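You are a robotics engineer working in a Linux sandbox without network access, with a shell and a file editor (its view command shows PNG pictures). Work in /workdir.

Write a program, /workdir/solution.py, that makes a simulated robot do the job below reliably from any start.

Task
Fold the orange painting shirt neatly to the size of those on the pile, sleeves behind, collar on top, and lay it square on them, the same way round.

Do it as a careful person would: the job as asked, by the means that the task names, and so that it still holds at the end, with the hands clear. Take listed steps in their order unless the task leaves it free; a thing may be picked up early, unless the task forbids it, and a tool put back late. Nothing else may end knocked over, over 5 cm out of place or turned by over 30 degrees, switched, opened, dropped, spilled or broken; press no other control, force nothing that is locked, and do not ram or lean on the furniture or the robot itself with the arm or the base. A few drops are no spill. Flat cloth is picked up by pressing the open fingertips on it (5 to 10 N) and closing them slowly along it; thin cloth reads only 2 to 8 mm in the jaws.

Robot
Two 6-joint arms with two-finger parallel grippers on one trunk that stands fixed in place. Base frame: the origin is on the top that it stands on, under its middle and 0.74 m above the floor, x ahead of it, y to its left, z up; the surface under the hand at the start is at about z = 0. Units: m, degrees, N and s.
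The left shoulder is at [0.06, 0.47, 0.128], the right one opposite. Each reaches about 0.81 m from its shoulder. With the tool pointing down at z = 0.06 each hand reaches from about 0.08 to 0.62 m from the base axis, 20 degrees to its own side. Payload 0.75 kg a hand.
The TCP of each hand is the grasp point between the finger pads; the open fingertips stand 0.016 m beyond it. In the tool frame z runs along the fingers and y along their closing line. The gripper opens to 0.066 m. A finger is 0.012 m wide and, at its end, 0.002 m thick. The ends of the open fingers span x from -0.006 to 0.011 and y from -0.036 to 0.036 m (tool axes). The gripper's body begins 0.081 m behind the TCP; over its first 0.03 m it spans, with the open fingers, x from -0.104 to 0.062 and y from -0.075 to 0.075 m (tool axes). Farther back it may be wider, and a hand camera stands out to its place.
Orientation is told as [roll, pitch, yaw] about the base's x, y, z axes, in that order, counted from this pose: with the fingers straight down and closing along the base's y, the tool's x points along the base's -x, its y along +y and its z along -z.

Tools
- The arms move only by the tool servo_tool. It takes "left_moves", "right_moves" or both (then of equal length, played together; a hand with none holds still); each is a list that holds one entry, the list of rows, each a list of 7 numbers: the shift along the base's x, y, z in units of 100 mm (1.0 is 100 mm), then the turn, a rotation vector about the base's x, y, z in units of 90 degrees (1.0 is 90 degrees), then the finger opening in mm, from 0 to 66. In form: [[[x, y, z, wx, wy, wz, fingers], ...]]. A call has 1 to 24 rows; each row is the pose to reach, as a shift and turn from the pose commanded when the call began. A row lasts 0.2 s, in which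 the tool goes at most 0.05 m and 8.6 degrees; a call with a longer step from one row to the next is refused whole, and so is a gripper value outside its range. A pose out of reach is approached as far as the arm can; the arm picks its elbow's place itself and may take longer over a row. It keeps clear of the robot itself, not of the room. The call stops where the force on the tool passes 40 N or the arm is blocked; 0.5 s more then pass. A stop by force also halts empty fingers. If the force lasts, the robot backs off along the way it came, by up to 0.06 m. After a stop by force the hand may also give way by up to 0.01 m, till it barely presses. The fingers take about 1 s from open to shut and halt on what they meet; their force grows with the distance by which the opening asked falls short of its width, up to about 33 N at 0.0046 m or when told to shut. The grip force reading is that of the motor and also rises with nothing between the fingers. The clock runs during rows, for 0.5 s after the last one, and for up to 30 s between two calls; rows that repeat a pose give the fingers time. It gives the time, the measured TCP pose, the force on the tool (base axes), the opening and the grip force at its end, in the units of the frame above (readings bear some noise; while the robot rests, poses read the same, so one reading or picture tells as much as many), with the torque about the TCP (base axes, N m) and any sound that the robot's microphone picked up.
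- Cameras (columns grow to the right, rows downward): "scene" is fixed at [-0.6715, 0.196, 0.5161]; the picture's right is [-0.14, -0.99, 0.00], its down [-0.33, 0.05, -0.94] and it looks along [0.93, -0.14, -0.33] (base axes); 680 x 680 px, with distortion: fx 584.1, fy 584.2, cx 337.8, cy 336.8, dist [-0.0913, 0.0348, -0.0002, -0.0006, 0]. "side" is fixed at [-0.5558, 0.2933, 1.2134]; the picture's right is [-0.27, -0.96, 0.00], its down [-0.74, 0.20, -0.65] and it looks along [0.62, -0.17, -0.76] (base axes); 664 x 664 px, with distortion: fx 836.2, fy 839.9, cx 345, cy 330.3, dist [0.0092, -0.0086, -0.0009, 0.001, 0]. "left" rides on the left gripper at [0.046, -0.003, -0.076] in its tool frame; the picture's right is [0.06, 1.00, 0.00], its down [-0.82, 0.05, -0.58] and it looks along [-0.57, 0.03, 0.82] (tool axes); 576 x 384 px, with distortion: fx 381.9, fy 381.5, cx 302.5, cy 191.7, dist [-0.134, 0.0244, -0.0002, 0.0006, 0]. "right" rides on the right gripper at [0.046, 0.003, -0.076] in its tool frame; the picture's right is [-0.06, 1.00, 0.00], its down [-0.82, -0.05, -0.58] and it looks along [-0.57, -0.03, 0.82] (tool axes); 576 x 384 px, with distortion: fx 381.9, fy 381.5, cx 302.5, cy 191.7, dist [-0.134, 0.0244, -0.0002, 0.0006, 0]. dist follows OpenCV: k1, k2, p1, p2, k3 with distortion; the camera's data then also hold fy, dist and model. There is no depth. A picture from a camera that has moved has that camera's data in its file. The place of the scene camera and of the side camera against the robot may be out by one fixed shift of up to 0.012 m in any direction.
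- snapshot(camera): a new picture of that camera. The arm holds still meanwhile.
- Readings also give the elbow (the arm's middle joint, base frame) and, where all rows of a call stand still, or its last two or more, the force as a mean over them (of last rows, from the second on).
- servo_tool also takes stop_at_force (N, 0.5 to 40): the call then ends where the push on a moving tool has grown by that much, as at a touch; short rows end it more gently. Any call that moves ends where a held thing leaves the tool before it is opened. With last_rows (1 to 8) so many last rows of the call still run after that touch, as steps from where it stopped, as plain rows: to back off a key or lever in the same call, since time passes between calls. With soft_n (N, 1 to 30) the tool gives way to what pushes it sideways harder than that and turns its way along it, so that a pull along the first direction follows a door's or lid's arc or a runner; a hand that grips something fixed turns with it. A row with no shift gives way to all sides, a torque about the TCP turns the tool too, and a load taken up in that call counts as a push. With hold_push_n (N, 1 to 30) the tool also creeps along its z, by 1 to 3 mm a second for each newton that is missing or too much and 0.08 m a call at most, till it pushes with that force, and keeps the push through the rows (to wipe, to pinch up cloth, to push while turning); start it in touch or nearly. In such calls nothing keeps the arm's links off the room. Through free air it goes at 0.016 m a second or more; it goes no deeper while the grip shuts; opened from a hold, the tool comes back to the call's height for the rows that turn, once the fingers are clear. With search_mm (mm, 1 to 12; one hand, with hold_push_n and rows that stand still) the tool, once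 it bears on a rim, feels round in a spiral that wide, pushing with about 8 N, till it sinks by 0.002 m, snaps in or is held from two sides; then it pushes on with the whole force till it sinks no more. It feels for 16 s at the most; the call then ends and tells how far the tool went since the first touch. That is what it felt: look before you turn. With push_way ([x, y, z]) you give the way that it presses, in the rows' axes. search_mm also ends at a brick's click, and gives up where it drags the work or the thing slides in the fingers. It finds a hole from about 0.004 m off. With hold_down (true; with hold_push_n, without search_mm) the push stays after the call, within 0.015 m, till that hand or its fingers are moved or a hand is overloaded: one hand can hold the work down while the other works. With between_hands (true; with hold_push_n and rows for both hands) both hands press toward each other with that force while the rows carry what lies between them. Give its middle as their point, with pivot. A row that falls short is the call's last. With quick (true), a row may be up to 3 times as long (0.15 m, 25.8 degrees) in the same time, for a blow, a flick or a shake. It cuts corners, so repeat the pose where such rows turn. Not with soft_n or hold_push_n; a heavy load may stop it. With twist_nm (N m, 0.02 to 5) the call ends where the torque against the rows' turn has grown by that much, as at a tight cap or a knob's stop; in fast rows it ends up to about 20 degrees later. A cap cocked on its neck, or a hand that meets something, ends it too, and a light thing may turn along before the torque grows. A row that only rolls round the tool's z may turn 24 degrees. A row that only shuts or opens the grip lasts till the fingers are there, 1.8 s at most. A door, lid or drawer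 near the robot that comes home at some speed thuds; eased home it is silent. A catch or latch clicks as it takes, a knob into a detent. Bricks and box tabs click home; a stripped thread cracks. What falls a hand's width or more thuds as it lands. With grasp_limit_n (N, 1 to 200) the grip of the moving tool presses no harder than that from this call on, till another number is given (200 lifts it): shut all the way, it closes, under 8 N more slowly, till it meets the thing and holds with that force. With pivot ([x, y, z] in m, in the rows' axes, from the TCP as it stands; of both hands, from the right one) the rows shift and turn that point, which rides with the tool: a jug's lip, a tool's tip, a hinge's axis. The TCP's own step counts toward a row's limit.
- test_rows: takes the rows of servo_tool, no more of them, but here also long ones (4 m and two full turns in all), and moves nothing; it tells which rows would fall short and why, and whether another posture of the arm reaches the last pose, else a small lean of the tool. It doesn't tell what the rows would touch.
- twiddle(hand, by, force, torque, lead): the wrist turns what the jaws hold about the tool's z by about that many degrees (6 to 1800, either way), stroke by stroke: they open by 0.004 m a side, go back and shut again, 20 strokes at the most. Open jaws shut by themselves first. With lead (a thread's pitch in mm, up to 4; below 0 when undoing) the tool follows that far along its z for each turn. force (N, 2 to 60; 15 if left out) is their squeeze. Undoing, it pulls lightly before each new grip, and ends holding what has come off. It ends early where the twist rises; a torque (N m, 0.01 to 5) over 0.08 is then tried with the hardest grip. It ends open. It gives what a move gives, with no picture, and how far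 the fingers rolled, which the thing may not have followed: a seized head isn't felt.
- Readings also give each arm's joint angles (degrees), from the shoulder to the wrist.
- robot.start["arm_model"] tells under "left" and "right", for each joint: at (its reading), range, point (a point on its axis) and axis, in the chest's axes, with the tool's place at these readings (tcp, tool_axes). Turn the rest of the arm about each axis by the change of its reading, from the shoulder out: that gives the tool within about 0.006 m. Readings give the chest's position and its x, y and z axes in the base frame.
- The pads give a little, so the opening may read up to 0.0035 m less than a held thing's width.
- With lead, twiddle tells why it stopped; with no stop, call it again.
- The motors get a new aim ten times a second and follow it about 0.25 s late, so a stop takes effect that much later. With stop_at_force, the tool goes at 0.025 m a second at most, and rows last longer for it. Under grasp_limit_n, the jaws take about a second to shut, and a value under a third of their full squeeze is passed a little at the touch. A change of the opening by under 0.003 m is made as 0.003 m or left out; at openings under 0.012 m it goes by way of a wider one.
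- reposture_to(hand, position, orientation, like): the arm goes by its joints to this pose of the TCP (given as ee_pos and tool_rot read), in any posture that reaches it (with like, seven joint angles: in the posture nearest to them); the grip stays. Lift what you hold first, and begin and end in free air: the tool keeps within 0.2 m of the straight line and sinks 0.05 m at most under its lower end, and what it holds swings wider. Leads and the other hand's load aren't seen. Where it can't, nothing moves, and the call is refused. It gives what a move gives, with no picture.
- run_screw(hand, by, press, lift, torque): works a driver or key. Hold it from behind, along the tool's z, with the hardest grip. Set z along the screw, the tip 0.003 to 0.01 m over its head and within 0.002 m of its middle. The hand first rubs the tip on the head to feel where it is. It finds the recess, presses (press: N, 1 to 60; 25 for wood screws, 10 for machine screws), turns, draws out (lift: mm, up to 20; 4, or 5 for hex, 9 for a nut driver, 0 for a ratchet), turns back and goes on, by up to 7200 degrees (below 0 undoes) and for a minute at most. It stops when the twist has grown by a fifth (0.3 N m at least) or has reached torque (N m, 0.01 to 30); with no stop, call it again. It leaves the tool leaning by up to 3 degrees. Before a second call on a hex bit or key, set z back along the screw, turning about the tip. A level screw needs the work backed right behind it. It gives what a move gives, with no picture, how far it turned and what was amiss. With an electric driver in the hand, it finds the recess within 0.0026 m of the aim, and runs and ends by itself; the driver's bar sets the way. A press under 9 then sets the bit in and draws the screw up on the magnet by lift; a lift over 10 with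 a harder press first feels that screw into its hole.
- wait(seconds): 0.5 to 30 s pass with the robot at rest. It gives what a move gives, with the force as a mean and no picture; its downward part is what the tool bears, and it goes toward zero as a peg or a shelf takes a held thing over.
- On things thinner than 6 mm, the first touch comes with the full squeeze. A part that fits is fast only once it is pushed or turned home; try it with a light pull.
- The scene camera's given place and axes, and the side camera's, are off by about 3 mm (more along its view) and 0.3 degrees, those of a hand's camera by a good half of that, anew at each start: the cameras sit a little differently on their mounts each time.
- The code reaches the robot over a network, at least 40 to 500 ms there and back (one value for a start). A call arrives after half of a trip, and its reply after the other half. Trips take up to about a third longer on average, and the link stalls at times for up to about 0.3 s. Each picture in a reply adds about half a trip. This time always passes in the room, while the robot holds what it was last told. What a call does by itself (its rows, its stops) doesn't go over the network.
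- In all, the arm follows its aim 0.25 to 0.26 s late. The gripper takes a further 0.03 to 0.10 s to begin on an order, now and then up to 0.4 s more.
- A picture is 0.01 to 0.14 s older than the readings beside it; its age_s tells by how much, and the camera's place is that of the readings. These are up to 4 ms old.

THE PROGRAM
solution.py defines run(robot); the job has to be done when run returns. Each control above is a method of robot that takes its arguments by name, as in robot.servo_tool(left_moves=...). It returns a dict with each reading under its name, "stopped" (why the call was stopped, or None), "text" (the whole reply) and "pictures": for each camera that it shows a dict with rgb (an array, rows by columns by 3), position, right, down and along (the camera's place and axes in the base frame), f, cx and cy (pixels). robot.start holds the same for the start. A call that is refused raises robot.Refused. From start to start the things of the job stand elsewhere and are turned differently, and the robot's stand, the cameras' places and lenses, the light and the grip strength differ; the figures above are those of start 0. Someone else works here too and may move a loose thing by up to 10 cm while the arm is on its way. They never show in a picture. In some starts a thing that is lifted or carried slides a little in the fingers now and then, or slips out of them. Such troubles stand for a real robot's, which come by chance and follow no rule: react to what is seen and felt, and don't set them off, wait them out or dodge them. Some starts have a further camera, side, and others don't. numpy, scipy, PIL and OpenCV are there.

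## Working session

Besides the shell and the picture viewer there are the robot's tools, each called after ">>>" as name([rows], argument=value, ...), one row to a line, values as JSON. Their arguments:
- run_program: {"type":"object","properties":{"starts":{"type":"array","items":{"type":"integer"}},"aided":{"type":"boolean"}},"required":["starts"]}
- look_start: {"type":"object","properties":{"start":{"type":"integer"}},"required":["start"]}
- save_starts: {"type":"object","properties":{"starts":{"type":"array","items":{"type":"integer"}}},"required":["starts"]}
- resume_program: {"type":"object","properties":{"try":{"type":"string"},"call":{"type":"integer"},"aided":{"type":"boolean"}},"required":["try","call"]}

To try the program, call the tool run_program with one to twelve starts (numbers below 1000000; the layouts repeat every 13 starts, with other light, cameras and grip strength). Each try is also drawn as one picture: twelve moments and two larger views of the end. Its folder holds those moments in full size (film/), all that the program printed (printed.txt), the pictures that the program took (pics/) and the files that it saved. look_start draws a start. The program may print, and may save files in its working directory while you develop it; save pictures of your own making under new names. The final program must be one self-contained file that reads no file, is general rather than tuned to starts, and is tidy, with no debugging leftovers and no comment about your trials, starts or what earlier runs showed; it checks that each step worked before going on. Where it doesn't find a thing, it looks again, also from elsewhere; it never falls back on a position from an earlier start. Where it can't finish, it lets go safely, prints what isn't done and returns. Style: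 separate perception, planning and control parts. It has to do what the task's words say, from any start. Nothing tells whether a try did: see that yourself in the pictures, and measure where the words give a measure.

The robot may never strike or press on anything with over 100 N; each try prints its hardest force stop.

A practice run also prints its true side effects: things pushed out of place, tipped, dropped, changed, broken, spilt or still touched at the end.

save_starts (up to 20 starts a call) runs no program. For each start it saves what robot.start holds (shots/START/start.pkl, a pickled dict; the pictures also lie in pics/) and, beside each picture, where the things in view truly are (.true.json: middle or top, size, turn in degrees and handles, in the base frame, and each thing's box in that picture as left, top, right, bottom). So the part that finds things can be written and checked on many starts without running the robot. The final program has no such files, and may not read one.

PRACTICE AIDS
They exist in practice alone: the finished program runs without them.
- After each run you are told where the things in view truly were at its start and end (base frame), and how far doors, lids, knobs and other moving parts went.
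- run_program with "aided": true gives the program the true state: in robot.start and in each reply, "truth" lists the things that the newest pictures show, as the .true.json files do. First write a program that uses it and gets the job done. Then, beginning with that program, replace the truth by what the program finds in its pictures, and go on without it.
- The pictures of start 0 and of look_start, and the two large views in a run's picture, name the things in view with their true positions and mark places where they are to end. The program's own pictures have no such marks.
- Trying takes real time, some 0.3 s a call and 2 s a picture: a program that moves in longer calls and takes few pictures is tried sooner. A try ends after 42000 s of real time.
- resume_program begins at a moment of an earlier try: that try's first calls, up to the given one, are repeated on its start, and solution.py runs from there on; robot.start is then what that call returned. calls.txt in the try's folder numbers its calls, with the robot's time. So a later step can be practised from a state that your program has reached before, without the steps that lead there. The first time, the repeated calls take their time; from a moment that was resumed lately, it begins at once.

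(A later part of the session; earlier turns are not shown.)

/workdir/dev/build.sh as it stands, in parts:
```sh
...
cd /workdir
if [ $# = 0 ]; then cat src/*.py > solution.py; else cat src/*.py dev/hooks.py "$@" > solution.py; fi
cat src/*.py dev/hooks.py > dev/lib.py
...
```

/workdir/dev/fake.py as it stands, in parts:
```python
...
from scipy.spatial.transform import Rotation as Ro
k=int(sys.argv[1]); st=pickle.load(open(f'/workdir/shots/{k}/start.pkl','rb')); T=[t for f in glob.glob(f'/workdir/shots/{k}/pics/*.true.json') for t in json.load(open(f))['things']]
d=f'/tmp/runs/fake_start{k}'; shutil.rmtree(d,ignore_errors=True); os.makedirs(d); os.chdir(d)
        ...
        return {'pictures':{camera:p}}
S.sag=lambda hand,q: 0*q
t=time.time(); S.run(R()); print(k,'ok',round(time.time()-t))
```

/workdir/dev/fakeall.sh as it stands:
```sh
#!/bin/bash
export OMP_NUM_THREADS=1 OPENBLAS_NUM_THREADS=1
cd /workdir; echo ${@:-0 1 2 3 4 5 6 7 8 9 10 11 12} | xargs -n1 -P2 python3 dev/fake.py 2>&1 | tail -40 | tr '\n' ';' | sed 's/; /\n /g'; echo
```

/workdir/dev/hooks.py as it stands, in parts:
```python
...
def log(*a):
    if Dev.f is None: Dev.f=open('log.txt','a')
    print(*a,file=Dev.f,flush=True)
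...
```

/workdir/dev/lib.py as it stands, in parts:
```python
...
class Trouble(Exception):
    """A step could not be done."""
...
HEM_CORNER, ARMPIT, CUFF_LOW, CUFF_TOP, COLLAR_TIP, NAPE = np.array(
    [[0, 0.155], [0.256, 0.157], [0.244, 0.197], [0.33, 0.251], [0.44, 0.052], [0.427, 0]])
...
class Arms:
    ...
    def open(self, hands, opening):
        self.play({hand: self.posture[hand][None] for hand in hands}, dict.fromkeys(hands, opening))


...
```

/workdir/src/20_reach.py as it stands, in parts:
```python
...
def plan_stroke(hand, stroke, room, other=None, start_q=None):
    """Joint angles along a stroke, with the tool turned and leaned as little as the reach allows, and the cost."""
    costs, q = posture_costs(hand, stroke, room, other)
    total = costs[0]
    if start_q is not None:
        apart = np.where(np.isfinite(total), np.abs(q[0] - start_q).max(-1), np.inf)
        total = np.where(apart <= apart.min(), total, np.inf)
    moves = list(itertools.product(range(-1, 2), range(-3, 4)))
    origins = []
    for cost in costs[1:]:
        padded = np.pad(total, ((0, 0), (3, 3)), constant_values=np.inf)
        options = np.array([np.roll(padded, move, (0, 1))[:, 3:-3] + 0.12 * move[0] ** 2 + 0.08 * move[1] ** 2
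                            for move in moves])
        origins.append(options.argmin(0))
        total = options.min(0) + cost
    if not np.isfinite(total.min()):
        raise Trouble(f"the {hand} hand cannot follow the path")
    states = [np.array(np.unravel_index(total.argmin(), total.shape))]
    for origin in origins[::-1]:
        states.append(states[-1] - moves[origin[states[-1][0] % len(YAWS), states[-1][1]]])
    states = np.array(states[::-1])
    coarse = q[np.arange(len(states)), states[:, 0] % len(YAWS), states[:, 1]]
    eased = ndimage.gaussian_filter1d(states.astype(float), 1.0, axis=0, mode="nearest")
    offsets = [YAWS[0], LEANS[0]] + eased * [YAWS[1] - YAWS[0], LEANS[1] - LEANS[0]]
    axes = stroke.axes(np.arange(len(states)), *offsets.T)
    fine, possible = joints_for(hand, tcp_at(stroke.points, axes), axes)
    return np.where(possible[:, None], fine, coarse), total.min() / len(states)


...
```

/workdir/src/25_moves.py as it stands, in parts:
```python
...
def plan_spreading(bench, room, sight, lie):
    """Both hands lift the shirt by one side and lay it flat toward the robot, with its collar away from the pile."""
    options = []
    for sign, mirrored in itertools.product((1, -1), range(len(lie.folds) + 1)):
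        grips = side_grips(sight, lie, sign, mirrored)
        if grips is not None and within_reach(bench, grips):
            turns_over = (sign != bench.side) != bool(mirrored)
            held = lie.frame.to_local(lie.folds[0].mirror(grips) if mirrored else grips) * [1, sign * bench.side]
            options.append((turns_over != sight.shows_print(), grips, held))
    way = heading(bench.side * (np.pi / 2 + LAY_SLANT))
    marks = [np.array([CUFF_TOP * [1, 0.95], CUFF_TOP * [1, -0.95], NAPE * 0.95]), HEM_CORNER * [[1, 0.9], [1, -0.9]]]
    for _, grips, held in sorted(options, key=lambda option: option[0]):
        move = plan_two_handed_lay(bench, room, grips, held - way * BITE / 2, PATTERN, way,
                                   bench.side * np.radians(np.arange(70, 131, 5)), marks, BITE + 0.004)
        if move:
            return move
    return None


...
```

```bash
cd /workdir; python3 - <<'E'
s=open('src/20_reach.py').read()
a=s.index('    for cost in costs[1:]:'); b=s.index('        origins.append')
s=s[:a]+'''    for cost, before, after in zip(costs[1:], q[..., 3::2], q[1:, ..., 3::2]):
        padded = np.pad(np.dstack([total, before]), ((0, 0), (3, 3), (0, 0)), constant_values=np.inf)
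        options = np.array([np.roll(padded, move, (0, 1))[:, 3:-3] for move in moves])
        rolls = np.abs(options[..., 1:] - after).max(-1)
        options = np.where(rolls < 0.8, options[..., 0] + (np.square(moves) @ [0.12, 0.08])[:, None, None], np.inf)
'''+s[b:]
s=s.replace('''    return np.where(possible[:, None], fine, coarse), total''','''    possible &= np.abs(fine - coarse).max(-1) < 0.5
    return np.where(possible[:, None], fine, coarse), total''')
s=s.replace('''        raise Trouble(f"the {hand} hand cannot follow the path")''','''        raise Trouble(f"the {hand} hand cannot follow the path")''')
open('src/20_reach.py','w').write(s)
s=open('src/25_moves.py').read()
s=s.replace('''    marks = [np.array([CUFF_TOP * [1, 0.95], CUFF_TOP * [1, -0.95], NAPE * 0.95]), HEM_CORNER * [[1, 0.9], [1, -0.9]]]
''','''    marks = [np.vstack([CUFF_TOP * [[1, 0.95], [1, -0.95]], NAPE * 0.95]),
             np.vstack([HEM_CORNER * [[1, 0.9], [1, -0.9]], [[-0.01, 0.06], [-0.01, -0.06]]])]
''')
open('src/25_moves.py','w').write(s)
s=open('dev/hooks.py').read()
s+='''_pc=posture_costs
def posture_costs(hand,stroke,room,other):
    c,q=_pc(hand,stroke,room,other); bad=np.nonzero(~np.isfinite(c).any((1,2)))[0]
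    if len(bad): log('blocked',hand,type(other).__name__,bad,stroke.points[bad[0]].round(3))
    return c,q
'''
open('dev/hooks.py','w').write(s)
s=open('dev/fake.py').read()
s=s.replace("glob.glob(f'/workdir/shots/{k}/pics/*.true.json')","glob.glob(f'/workdir/shots/{k}/pics/*.true.json')+glob.glob(f'/workdir/shots/{k+13}/pics/*.true.json')").replace("S.sag=lambda","S.LIMIT=int(os.environ.get('LIMIT',70))\nS.sag=lambda")
open('dev/fake.py','w').write(s)
E
dev/build.sh dev/x2.py; dev/fakeall.sh 7 12 1;  grep -E "MOVE|block|nopl" /tmp/runs/fake_start7/log.txt -h | head -12| cut -c1-150; grep -E "MOVE|block|nopl|BENCH" /tmp/runs/fake_start{12,1}/log.txt -h | head -30| cut -c1-150
```

```text
built
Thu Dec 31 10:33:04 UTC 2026
7 ok 25;12 ok 27;1 ok 24;
MOVE drawing_out 0.19 43 from [[0.228, 0.168, 0.0]] to [[0.3, 0.5, 0.012]] ()
blocked left Stroke [19 20] [0.606 0.185 0.28 ]
noplan stretching the left hand cannot follow the path
MOVE stretching 0.2 33 from [[0.296, 0.49, 0.0], [0.149, 0.087, 0.0]] to [[0.333, 0.326, 0.012], [0.547, -0.046, 0.012]] ()
MOVE spreading 1.01 46 from [[0.131, 0.247, 0.0], [0.254, -0.052, 0.0]] to [[-0.001, 0.248, 0.012], [0.096, -0.06, 0.012]] ()
MOVE spreading 1.03 42 from [[0.453, 0.244, 0.0], [0.357, -0.059, 0.0]] to [[0.002, 0.245, 0.012], [0.097, -0.058, 0.012]] ()
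MOVE side_fold 0.02 17 from [[0.453, 0.244, 0.0], [0.357, -0.059, 0.0]] to [[0.209, 0.25, 0.018], [0.29, -0.057, 0.014]] ()
MOVE side_fold 0.01 17 from [[-0.013, 0.244, 0.0], [0.083, -0.059, 0.0]] to [[0.232, 0.25, 0.018], [0.152, -0.057, 0.014]] ()
MOVE half 0.01 20 from [[0.221, 0.304, 0.0]] to [[0.219, -0.052, 0.03]] ()
MOVE transfer 0.03 30 from [[0.219, 0.098, 0.002]] to [[0.105, -0.252, 0.056]] ()
MOVE transfer 0.02 27 from [[0.111, -0.25, 0.045]] to [[0.111, -0.251, 0.056]] ()
BENCH -0.258 0.4 (np.float64(-0.458), np.float64(0.65)) right [0.0998 0.2216] -151.04074203964575 0.03612965194642052 0.04599999999999992 0.178 {'left
MOVE drawing_out 0.19 45 from [[0.316, -0.243, 0.0]] to [[0.3, -0.5, 0.012]] ()
MOVE stretching 0.03 35 from [[0.297, -0.491, 0.0], [0.15, -0.087, 0.0]] to [[0.218, -0.339, 0.012], [0.382, 0.059, 0.012]] ()
MOVE spreading 0.62 47 from [[0.011, -0.287, 0.0], [0.092, 0.028, 0.0]] to [[-0.0, -0.25, 0.012], [0.095, 0.061, 0.012]] ()
MOVE spreading 0.61 49 from [[-0.013, -0.246, 0.0], [0.083, 0.061, 0.0]] to [[0.002, -0.249, 0.012], [0.097, 0.058, 0.012]] ()
BENCH -0.09999999999999999 0.601 (np.float64(-0.3), np.float64(0.601)) left [ 0.135  -0.2648] -9.8309784360543 0.03609290201142093 0.04599999999999992
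MOVE drawing_out 0.17 43 from [[0.186, 0.194, 0.0]] to [[0.3, 0.5, 0.012]] ()
blocked left Stroke [19] [0.606 0.185 0.28 ]
noplan stretching the left hand cannot follow the path
MOVE stretching 0.17 32 from [[0.296, 0.49, 0.0], [0.149, 0.087, 0.0]] to [[0.52, 0.214, 0.012], [0.52, -0.214, 0.012]] ()
MOVE spreading 0.77 45 from [[0.307, 0.246, 0.0], [0.261, -0.071, 0.0]] to [[0.029, 0.225, 0.012], [0.096, -0.088, 0.012]] ()
MOVE spreading 0.84 42 from [[0.479, 0.185, 0.0], [0.359, -0.112, 0.0]] to [[0.032, 0.226, 0.012], [0.1, -0.087, 0.012]] ()
MOVE side_fold 0.02 17 from [[0.479, 0.185, 0.0], [0.359, -0.112, 0.0]] to [[0.239, 0.212, 0.018], [0.292, -0.105, 0.014]] ()
MOVE side_fold 0.01 17 from [[0.017, 0.227, 0.0], [0.084, -0.089, 0.0]] to [[0.261, 0.212, 0.018], [0.155, -0.093, 0.014]] ()
MOVE half 0.03 20 from [[0.256, 0.288, 0.0]] to [[0.223, -0.084, 0.03]] ()
MOVE transfer 1.43 32 from [[0.294, 0.054, 0.002], [0.174, 0.064, 0.002]] to [[0.059, -0.191, 0.056], [0.038, -0.309, 0.056]] ()
MOVE transfer 0.05 23 from [[0.125, -0.329, 0.045]] to [[0.128, -0.314, 0.056]] ()
```

```bash
cd /workdir && wc -l src/* dev/*.py solution.py && cat dev/x2.py
```

```text
   201 src/00_geometry.py
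   174 src/10_seeing.py
   123 src/12_bench.py
   185 src/14_shirt.py
   232 src/20_reach.py
   228 src/25_moves.py
   161 src/30_control.py
   126 src/40_job.py
    73 dev/base0.py
    48 dev/cal1.py
    34 dev/cal2.py
    50 dev/e1.py
    76 dev/fake.py
    22 dev/geo.py
   110 dev/hooks.py
    14 dev/ld.py
  1540 dev/lib.py
    16 dev/mont.py
    39 dev/sag.py
    49 dev/x1.py
    57 dev/x2.py
    34 dev/x_common.py
  1597 solution.py
  5189 total

STARTS=[0,1,2,3,4,5,6,7,9,10,11,12]; LIMIT=4500
def plan_half(bench,room,sight,lie,kind):
    mid=np.mean([lie.in_pattern(lie.place([.4,0])-f.beyond(lie.place([.4,0]))*f.ahead)[1] for f in lie.folds])
    ang=lie.folds[0].angle+wrap(lie.folds[1].angle+np.pi-lie.folds[0].angle)/2+np.pi/2; ang=lie.frame.angle+wrap(ang-lie.frame.angle,np.pi)
    fold=Frame(lie.place([.206,0]),ang); log('mid',mid)
    s,op,g,yaw={'a36':(.412,.036,.018,ang+np.pi/2),'a60':(.395,.06,.03,ang+np.pi/2),'x40':(.41,.036,0,ang),'x38':(.385,.04,0,ang)}[kind]
    w=folding_path(lie.place([[s,mid]]),fold,g,yaw,np.array([.03]))
    return Move(room,[bench.folder],w,op,lie.place(box([-.03,-.1],[.22,.1])),op,-.0*fold.ahead)
def plan_transfer(bench,room,chest,tail,kind,floor):
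    pile=bench.pile; L=tail+FLOWER_TO_COLLAR
    g,way,op,yaw={'fold':([[-tail+.022,0]],[-1,0],.054,np.pi/2),'foldx':([[-tail+.028,0]],[-1,0],.05,0),
      'fold2':([[-tail+.022,.06],[-tail+.022,-.06]],[-1,0],.054,np.pi/2),'collar2':([[.125,.062],[.125,-.062]],[1,0],.054,np.pi/2),
      'side':([[.065,.065]],[0,1],.06,0)}[kind]
    g=np.array(g,float); way=np.array(way,float); twist=wrap(pile.frame.angle-chest.angle); hands=[bench.stacker]
    if kind=='side' and bench.side*pile.frame.to_table(g)[0,1]>bench.side*pile.frame.to_table(g*[1,-1])[0,1]: g*=[1,-1]; way*=-1
    if len(g)==2:
        hands=[bench.folder,bench.stacker]; g=g[np.argsort(-bench.side*pile.frame.to_table(g)[:,1])]
    ga=0 if kind=='foldx' else op/2
    body=box([-tail,-.09],[FLOWER_TO_COLLAR,.09]); e=g-way*ga*.5
    lay=laying_path(e,e@way-(body@way).min(),way,.04,pile.height+.008); lay=at_height(pile.frame.to_table(lay[...,:2]),lay[...,2])
    w=lift_and_lay(at_height(chest.to_table(g),floor),chest.angle+yaw,twist,lay,2 if len(g)==1 else .12)
    return Move(room,hands,w,op,pile.corners(),op)
def top_of(job,poly,h,name):
    used={}
    for i in range(2):
        v=job.view_of(at_height(MAP_XY[depth_inside(polygon_mask(hull(poly)))>-.02],h),used)
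        c=find_chest(v,h,poly.mean(0)); m=Frame(poly.mean(0),0)
        cv2.imwrite(f'm{Dev.calls:03d}_{name}.jpg',v.sample(at_height(m.to_table(lattice([-.2,-.2],[.2,.2],.0008)),h))[::-1,::-1,::-1])
        if c: break
    size=c and measure_top(v,c,h); log('TOP',name,c and (c.origin,np.degrees(c.angle),job.bench.pile.frame.to_local(c.origin),np.degrees(wrap(c.angle-job.bench.pile.frame.angle))),size); job.arms.view('side')
    return c,size
def run(robot):
    global BITE,LAY_SWEEP,LAY_SLANT,IRONING
    BITE=VAR('bite',[.02,.03]); LAY_SLANT=VAR('slant',[0,.2]); IRONING=VAR('iron',[0,.03]); LAY_SWEEP=VAR('sweep',[.04,.08])
    half=VAR('half',['a36','a60','x40','x38']); tr=VAR('tr',[('fold','foldx'),('foldx','fold'),('fold2','side'),('collar2','fold'),('side','fold'),('fold','side')])
    job=Job(Proxy(robot)); job.settle_in(); bench,room=job.bench,job.arms.room
    for attempt in range(5):
        try:
            sight,lie=job.spread(); note(sight,'flat',lie)
            for sign in (-bench.side,bench.side):
                fold=side_fold(lie,sign,.182)
                if not job.act(plan_side_fold(bench,room,sight,lie,sign,fold)): raise Trouble('missed')
                sight=job.look(.008); lie=Lie(lie.frame,lie.folds+[fold],lie.strain).refined(sight).refined(sight); note(sight,'side',lie)
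                log('halfwidths',[(-f.beyond(lie.place([[0,0],[.42,0]]))-FOLD_LOSS).round(3) for f in lie.folds])
            job.arms.view('side')
            m=plan_half(bench,room,sight,lie,half); job.act(m)
            c,size=top_of(job,m.outcome,.022,'packet')
            for kind,floor in zip(tr,(.002,bench.pile.height+.009)):
                if not c: break
                for kk in (kind,'fold','foldx','side'):
                    try: m=plan_transfer(bench,room,c,min(size[0],.08) if size else .05,kk,floor); break
                    except Trouble: pass
                log('TRANSFER',kk); job.act(m); c,size=top_of(job,m.outcome,.06,'piled')
            return
        except Trouble: job.let_go()
        except TimeUp: return
```

```bash
cd /workdir && cat src/25_moves.py src/40_job.py
```

```text
# ======================================================================================
# Planning: what to do with the cloth
# ======================================================================================

HOVER, LOW = 0.075, 0.012
LONGEST_HANG = 0.51
BITE = 0.026
LAY_SWEEP = 0.06
LAY_SLANT = 0.0
IRONING = 0.03


class Move:
    """Joint tracks that come down on the first waypoint, pinch there, let go at the last and draw back."""

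    def __init__(self, room, hands, waypoints, opening, outcome, parting=0.03, wipe=(0, 0)):
        def displaced(rows, shift, rise):
            return rows + np.r_[shift, rise, 0, 0, 0]

        first, last = waypoints[0], waypoints[-1]
        approach = trace([displaced(first, (0, 0), HOVER), first])
        carry = trace([first, displaced(first, (0, 0), 0.012), *waypoints[1:]])[1:]
        wiping = [displaced(last, wipe, 0.003)] if norm(wipe) else []
        rows = np.concatenate([approach, carry, trace([last, *wiping, displaced(last, wipe, HOVER)])[1:]])
        self.pinch, self.release, self.count = len(approach) - 1, len(approach) + len(carry) - 1, len(rows)
        self.opening, self.parting, self.outcome = 1000 * opening, 1000 * parting, outcome
        self.tracks, self.cost = plan_strokes({hand: Stroke(rows[:, i]) for i, hand in enumerate(hands)}, room,
                                              {hand: PARKED for hand in HANDS if hand not in hands})


def first_possible(plan, options, most):
    """The plan for the first of the options that the arms can follow, or None."""
    for option in itertools.islice(options, most):
        try:
            return plan(*option)
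        except Trouble:
            continue
    return None


def awkwardness(hand, tips):
    """Roughly how far (m) places of the fingertips lie outside the hand's easy reach."""
    offset, height = tips[..., :2] - SHOULDER[hand][:2], tips[..., 2]
    radius = norm(offset)
    past_middle = np.clip(0.1 - SIDE[hand] * tips[..., 1], 0, 0.1) / 0.1
    return (np.maximum(np.hypot(radius, height - 0.08) - 0.66, 0) + np.maximum(0.21 + 0.2 * height - radius, 0)
            + past_middle * np.maximum(0.1 - 0.1 * height - 0.1 * SIDE[hand] * tips[..., 1] - tips[..., 0], 0))


def best_spots(bench, angles, body, marks, visits):
    """Frames on the table, the best first, in which a body of cloth lies free, its marks can be pinched and the
    hands reach the places that they visit; all these are given in the frame."""
    origins = lattice([0.0, -0.14], [0.54, 0.5], 0.02).reshape(-1, 2) * [1, bench.side]
    origins, angles = np.repeat(origins, len(angles), 0), np.tile(angles, len(origins))
    frames = Frame(origins[:, None], angles[:, None])
    inside = [point for point in lattice(body.min(0) + 0.03, body.max(0), 0.06).reshape(-1, 2)
              if cv2.pointPolygonTest(np.float32(body), point, False) > 0]
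    body, marks = frames.to_table(np.vstack([around(body, 0.05), inside])), frames.to_table(marks)
    intrusion = np.maximum(0.012 - bench.clearance(body), 0)
    cost = 4 * np.maximum(0.01 - bench.on_table(body), 0).mean(1)
    cost += 3 * intrusion.max(1) + 20 * intrusion[:, -len(inside):].max(1)
    cost += (2 * np.maximum(0.025 - bench.on_table(marks), 0) + np.maximum(0.045 - bench.clearance(marks), 0)).sum(1)
    for hand, places in visits.items():
        tips = at_height(frames.to_table(places[:, :2]), places[:, 2])
        cost += awkwardness(hand, tips).sum(1) + 0.1 * ((norm(tips - SHOULDER[hand]) - 0.45) ** 2).mean(1)
    while True:
        best = np.argmin(cost)
        yield Frame(origins[best], angles[best])
        cost[norm(origins - origins[best]) + 0.2 * np.abs(angles - angles[best]) < 0.05] = np.inf


def laying_path(ends, depths, way, sweep, floor=0.0):
    """Places (moment by hand) that lay hanging cloth down along a way, so that the hands end at these points.

    depths tells how much cloth hangs under each hand; its lower end is first swept along so that it trails.
    """
    depths = np.asarray(depths, float)
    stages = [(-0.03, sweep), (0.02, 0.8 * sweep), (0.09, 0), (depths.min() - LOW, 0), (depths.max() - LOW, 0)]
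    places = [at_height(ends - way * (np.maximum(depths - laid, 0) + lag + 0.008)[:, None],
                        floor + np.maximum(depths - laid, LOW)) for laid, lag in dict.fromkeys(stages)]
    places[0][:, :2] = places[1][:, :2] - 0.02 * way
    return np.array(places + [at_height(ends, floor + LOW)])


def lift_and_lay(starts, yaw, twist, laying, firmness):
    """Waypoints that lift cloth from the starts, turn it by the twist on the way and follow the laying path."""
    tops = laying[0]
    middle, arms = starts.mean(0), (starts - starts.mean(0))[:, :2]
    waypoints = [waypoint(starts, yaw, 3)]
    for travel, rise in ((0.05, 0.3), (0.35, 0.7), (0.7, 0.95)):
        tilt = rise * (tops[:, 2] - tops[:, 2].mean())
        spread = np.sqrt(np.maximum(norm(arms) ** 2 - tilt ** 2, 0))[:, None] * heading(bearing(arms) + travel * twist)
        centre = middle + np.array([travel, travel, rise]) * (tops.mean(0) - middle)
        waypoints.append(waypoint(centre + at_height(spread, tilt), yaw + travel * twist, firmness))
    return waypoints + [waypoint(places, yaw + twist, firmness) for places in laying]


def plan_drawing_out(bench, room, sight, corners):
    """One hand lifts the shirt by one of these corners and lays it down at full length."""
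    body = box([-LONGEST_HANG, -0.07], [0, 0.07])
    laying = laying_path(np.zeros((1, 2)), [LONGEST_HANG], np.array([1.0, 0]), 0.02)
    tail = np.array([[-0.38, 0, 0], [-0.48, 0, 0]])
    angles = bench.side * np.radians(np.arange(70, 111, 10))
    spot = next(best_spots(bench, angles, body, np.array([[0, 0], [-0.47, 0]]),
                           {bench.folder: laying[[0, 2, -1], 0], bench.stacker: tail}))
    laying = at_height(spot.to_table(laying[..., :2]), laying[..., 2])

    def plan(corner):
        grip = sight.grip_at(corner)
        waypoints = lift_and_lay(at_height(grip.origin[None], 0), grip.angle, 0, laying, 0)
        waypoints[0][:, 5] = 0.5
        return Move(room, [bench.folder], waypoints, 0.04, spot.to_table(body), parting=0.04)

    return first_possible(plan, zip(corners), 6)


def plan_two_handed_lay(bench, room, starts, ends, body, way, angles, marks, opening):
    """Folder and stacker lift the cloth at the starts and lay it down where there is room. Their ends, the body of
    the cloth, the way of laying it and the marks that are to be pinched next are given in the cloth's frame."""
    hands = [bench.folder, bench.stacker]
    laying = laying_path(ends, ends @ way - (body @ way).min(), way, LAY_SWEEP)
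    visits = {hand: np.vstack([laying[[0, 2, -1], i], at_height(marks[i], 0)]) for i, hand in enumerate(hands)}
    yaw = bearing(starts[0] - starts[1])

    def plan(spot):
        places = at_height(spot.to_table(laying[..., :2]), laying[..., 2])
        before, after = wrap(np.array([yaw, bearing(places[-1, 0] - places[-1, 1])]) - bench.side * np.pi / 2)
        waypoints = lift_and_lay(at_height(starts, 0), yaw, after - before, places, 0.12)
        return Move(room, hands, waypoints, opening, spot.to_table(body))

    return first_possible(plan, zip(best_spots(bench, angles, body, np.vstack(marks), visits)), 3)


def within_reach(bench, grips):
    """Whether the folder can take the first of two points while the stacker takes the second."""
    strain = max(awkwardness(hand, at_height(grip, 0)) for hand, grip in zip((bench.folder, bench.stacker), grips))
    return strain < 0.1 and bench.side * unit(grips[0] - grips[1])[1] > -0.35 and bench.on_table(grips).min() > 0.012


def plan_stretching(bench, room, sight):
    """Both hands lift a drawn-out shirt by its two ends, so that it falls open, and lay it down."""
    corners, sharpness = sight.corners()
    pairs = sorted(itertools.permutations(range(len(corners)), 2),
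                   key=lambda pair: -norm(corners[pair[0]] - corners[pair[1]]) - 0.05 * sharpness[list(pair)].sum())
    options = [np.array([sight.grip_at(corners[i]).origin for i in pair]) for pair in pairs
               if norm(corners[pair[0]] - corners[pair[1]]) > 0.36]

    def plan(grips):
        half = norm(grips[0] - grips[1]) / 2
        ends = np.array([[half, 0], [-half, 0]])
        moves = []
        for sign in (1, -1):
            body = np.vstack([1.1 * ends, [[-0.8 * half, -0.25 * sign], [0.8 * half, -0.25 * sign]]])
            marks = [body[[0, 3]] * 0.85, body[[1, 2]] * 0.85]
            moves.append(plan_two_handed_lay(bench, room, grips, ends, body, np.array([0, sign]),
                                             bench.side * np.radians(np.arange(45, 136, 7.5)), marks, 0.036))
        if not any(moves):
            raise Trouble("no room to lay the shirt")
        return min(filter(None, moves), key=lambda move: move.cost - 20 * min(bench.on_table(move.outcome).min(), 0))

    return first_possible(plan, zip(grips for grips in options if within_reach(bench, grips)), 2)


def side_grips(sight, lie, sign, mirrored=False):
    """Where to pinch the cuff and the hem corner of one side; None if either is missing or covered."""
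    def place(pattern_point):
        xy = lie.place(np.asarray(pattern_point) * [1, sign])
        return lie.folds[0].mirror(xy) if mirrored else xy

    grips = []
    for corner, outward, inset in ((CUFF_TOP, [0, 1], [-0.002, 0]), (HEM_CORNER, [-1, 1], [0.017, 0])):
        expected = place(corner)
        found = sight.corner_near(expected, unit(place(corner + outward) - expected))
        grip = found + place(corner + inset - [0, BITE / 2]) - expected
        if read_map(depth_inside(sight.cloth), grip) < 0.005:
            grip = sight.grip_at(found).origin
        covered = any(lie.flat_depth(grip if mirrored else fold.mirror(grip)) > -0.01 and fold.beyond(grip) < -0.045
                      for fold in lie.folds)
        if covered or norm(found - expected) > 0.05:
            return None
        grips.append(grip)
    return np.array(grips)


def plan_spreading(bench, room, sight, lie):
    """Both hands lift the shirt by one side and lay it flat toward the robot, with its collar away from the pile."""
    options = []
    for sign, mirrored in itertools.product((1, -1), range(len(lie.folds) + 1)):
        grips = side_grips(sight, lie, sign, mirrored)
        if grips is not None and within_reach(bench, grips):
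            turns_over = (sign != bench.side) != bool(mirrored)
            held = lie.frame.to_local(lie.folds[0].mirror(grips) if mirrored else grips) * [1, sign * bench.side]
            options.append((turns_over != sight.shows_print(), grips, held))
    way = heading(bench.side * (np.pi / 2 + LAY_SLANT))
    marks = [np.vstack([CUFF_TOP * [[1, 0.95], [1, -0.95]], NAPE * 0.95]),
             np.vstack([HEM_CORNER * [[1, 0.9], [1, -0.9]], [[-0.01, 0.06], [-0.01, -0.06]]])]
    for _, grips, held in sorted(options, key=lambda option: option[0]):
        move = plan_two_handed_lay(bench, room, grips, held - way * BITE / 2, PATTERN, way,
                                   bench.side * np.radians(np.arange(70, 131, 5)), marks, BITE + 0.004)
        if move:
            return move
    return None


def side_fold(lie, sign, width):
    """The line about which one side is folded in. The strip tapers, so that its hem end hides under the rest."""
    ends = lie.place(np.array([[0, width / 2 - 0.008 + FOLD_LOSS], [0.42, width / 2 + 0.002 + FOLD_LOSS]]) * [1, sign])
    return Frame(ends.mean(0), bearing(ends[1] - ends[0]) + sign * np.pi / 2)


def folding_path(grips, fold, gathered, yaw, landing, lean=0.0):
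    """Waypoints that carry pinched points over a fold line, low enough to leave the rest of the cloth lying."""
    reach = fold.beyond(grips) - gathered
    return [waypoint(at_height(grips - (travel * reach)[:, None] * fold.ahead, rise * reach + lift), yaw, firmness,
                     lean * (1 - travel))
            for travel, rise, lift, firmness in ((0, 0, 0, 3), (0.5, 0.5, 0.014, 1), (1, 0.8, 0.012, 1),
                                                 (1.5, 0.5, 0.004 + landing, 1), (2, 0, landing, 3))]


def plan_side_fold(bench, room, sight, lie, sign, fold):
    grips = side_grips(sight, lie, sign)
    if grips is None:
        raise Trouble("a corner of the shirt is hidden")
    waypoints = folding_path(grips, fold, BITE / 2, fold.angle + np.pi / 2, np.array([0.018, 0.014]))
    outcome = np.where(fold.beyond(lie.place(PATTERN))[:, None] > 0, fold.origin, lie.place(PATTERN))
    return Move(room, [bench.folder, bench.stacker], waypoints, BITE + 0.004, outcome, 0.022, -IRONING * fold.ahead)


# ======================================================================================
# The job: look, act and check, step by step
# ======================================================================================


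class Job:
    def __init__(self, robot):
        self.arms = Arms(robot)
        self.bench = None
        self.cameras = {hand: self.arms.view(hand) for hand in HANDS}
        self.lookouts = {hand: Lookouts(view, self.arms.room) for hand, view in self.cameras.items()}
        self.expected = None

    def view_of(self, points, used, hands=HANDS):
        """A picture of as many of the points as one camera can see, from another posture than those used."""
        points = points.reshape(-1, 3)
        points = points[::len(points) // 300 + 1]
        offers = {hand: self.lookouts[hand].best(points, self.arms.posture[hand], used.get(hand, [])) for hand in hands}
        hand = max(offers, key=lambda hand: offers[hand][0])
        used.setdefault(hand, []).append(offers[hand][1])
        self.arms.take_up({hand: offers[hand][1]})
        return self.arms.view(hand)

    def search_pile(self):
        used = {}
        for spot in ([0.22, 0.25], [0.22, 0.25], [0.1, 0.2], [0.35, 0.3], [0.3, 0.1], [0.35, 0.45]):
            for hand in HANDS:
                area = np.multiply(spot, [1, SIDE[hand]]) + lattice([-0.2, -0.17], [0.2, 0.17], 0.03)
                pile = find_pile([self.view_of(at_height(area, 0), used, [hand])], USUAL_PILE_HEIGHT)
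                if pile:
                    return pile
        raise Trouble("the pile of folded shirts was not found")

    def calibrate(self):
        """Find the errors of the arms' readings on the pile's print; gives the views taken and the print's place."""
        for seed in range(3):
            flower = at_height(self.search_pile().frame.origin, USUAL_PILE_HEIGHT)
            postures = [calibration_postures(self.cameras[hand], flower, self.arms.room, seed) for hand in HANDS]
            views = []
            for pair in zip(*postures):
                self.arms.take_up(dict(zip(HANDS, pair)))
                views += [self.arms.view(hand) for hand in HANDS]
            errors, flower, agreeing = fit_joint_errors(views, flower)
            if all(sum(view.hand == hand for view in agreeing) >= 6 for hand in HANDS):
                self.arms.set_errors(errors)
                return agreeing, flower
        raise Trouble("the views of the pile do not agree")

    def settle_in(self):
        """Get to know the arms, the pile and the table."""
        views, flower = self.calibrate()
        for x, hand in itertools.product((-0.1, 0.5), HANDS):
            area = np.array([x, 0.2 * SIDE[hand]]) + lattice([-0.18, -0.08], [0.18, 0.08], 0.02)
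            views.append(self.view_of(at_height(area, 0), {}, [hand]))
        self.bench = Bench(find_pile(views, flower[2], flower[:2]) or self.search_pile(), find_table_ends(views))
        self.arms.room = Room(*self.bench.walls)
        self.expected = box([0.05, 0], [0.35, 0.35 * self.bench.side])

    def check_pile(self):
        """Look whether the pile has moved. False if its top is not to be seen."""
        pile, used = self.bench.pile, {}
        for margin in (0.02, 0.08, 0.14):
            points = at_height(MAP_XY[polygon_mask(pile.corners(margin))], pile.height)
            chest = find_chest(self.view_of(points, used, [self.bench.stacker]), pile.height, pile.frame.origin)
            if chest:
                pile.frame = chest
                return True
        return False

    def look(self, height=0.004):
        """The whole silhouette of the shirt."""
        self.check_pile()
        sight, used = Sight(self.bench, height), {}
        wanted = (depth_inside(polygon_mask(hull(self.expected))) > -0.02) & sight.ground
        for _ in range(7):
            sight.add(self.view_of(at_height(MAP_XY[wanted], height), used))
            wanted = sight.gaps()
            if wanted.sum() < 25:
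                break
        if sight.cloth is None:
            raise Trouble("the shirt was not found")
        self.expected = outline(sight.cloth)
        return sight

    def act(self, move):
        """Carry out a move; a pinch that misses is tried once more, pressing harder."""
        if not (self.arms.carry_out(move) or self.arms.carry_out(move, 0.003)):
            return False
        self.expected = move.outcome
        return True

    def let_go(self):
        """Put down what the hands still hold on the free half of the table, and lift them clear."""
        arms = self.arms
        holding = [hand for hand in HANDS if arms.holds(hand)]
        for hand in sorted(HANDS, key=lambda hand: (hand in holding, self.bench and hand == self.bench.folder)):
            try:
                if hand in holding and arms.opening[OTHER[hand]] > 0 and arms.tip(hand)[2] > 0.2:
                    arms.go({OTHER[hand]: PARKED})
                    spot = np.array([0.25, self.bench.side * (0.28 if hand == self.bench.folder else 0.15)])
                    arms.lead(hand, [at_height(spot * [1, 0.2], arms.tip(hand)[2]), at_height(spot, 0.05)])
                arms.open([hand], max(arms.opening[hand], 30))
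                if arms.tip(hand)[2] < 0.12:
                    arms.lead(hand, [at_height(arms.tip(hand), 0.13)])
            except Trouble:
                arms.open([hand], OPEN)

    def spread(self):
        """Work the shirt open until it lies flat on its front; gives its silhouette and how it lies."""
        bench, room, stretched = self.bench, self.arms.room, False
        for _ in range(12):
            sight = self.look()
            lie = recognise(sight)
            flat = Lie(lie.frame).refined(sight)
            if is_flat(sight, flat) and not sight.shows_print():
                return sight, flat
            move = plan_spreading(bench, room, sight, lie) if lie.misfit(sight) < 0.011 else None
            if move is None and not stretched:
                move = plan_stretching(bench, room, sight)
            stretched = move is not None
            if move is None:
                move = plan_drawing_out(bench, room, sight, lifting_corners(sight, lie))
            if move is None:
                raise Trouble("the shirt is out of reach")
            stretched &= self.act(move)
        raise Trouble("the shirt would not lie flat")
```

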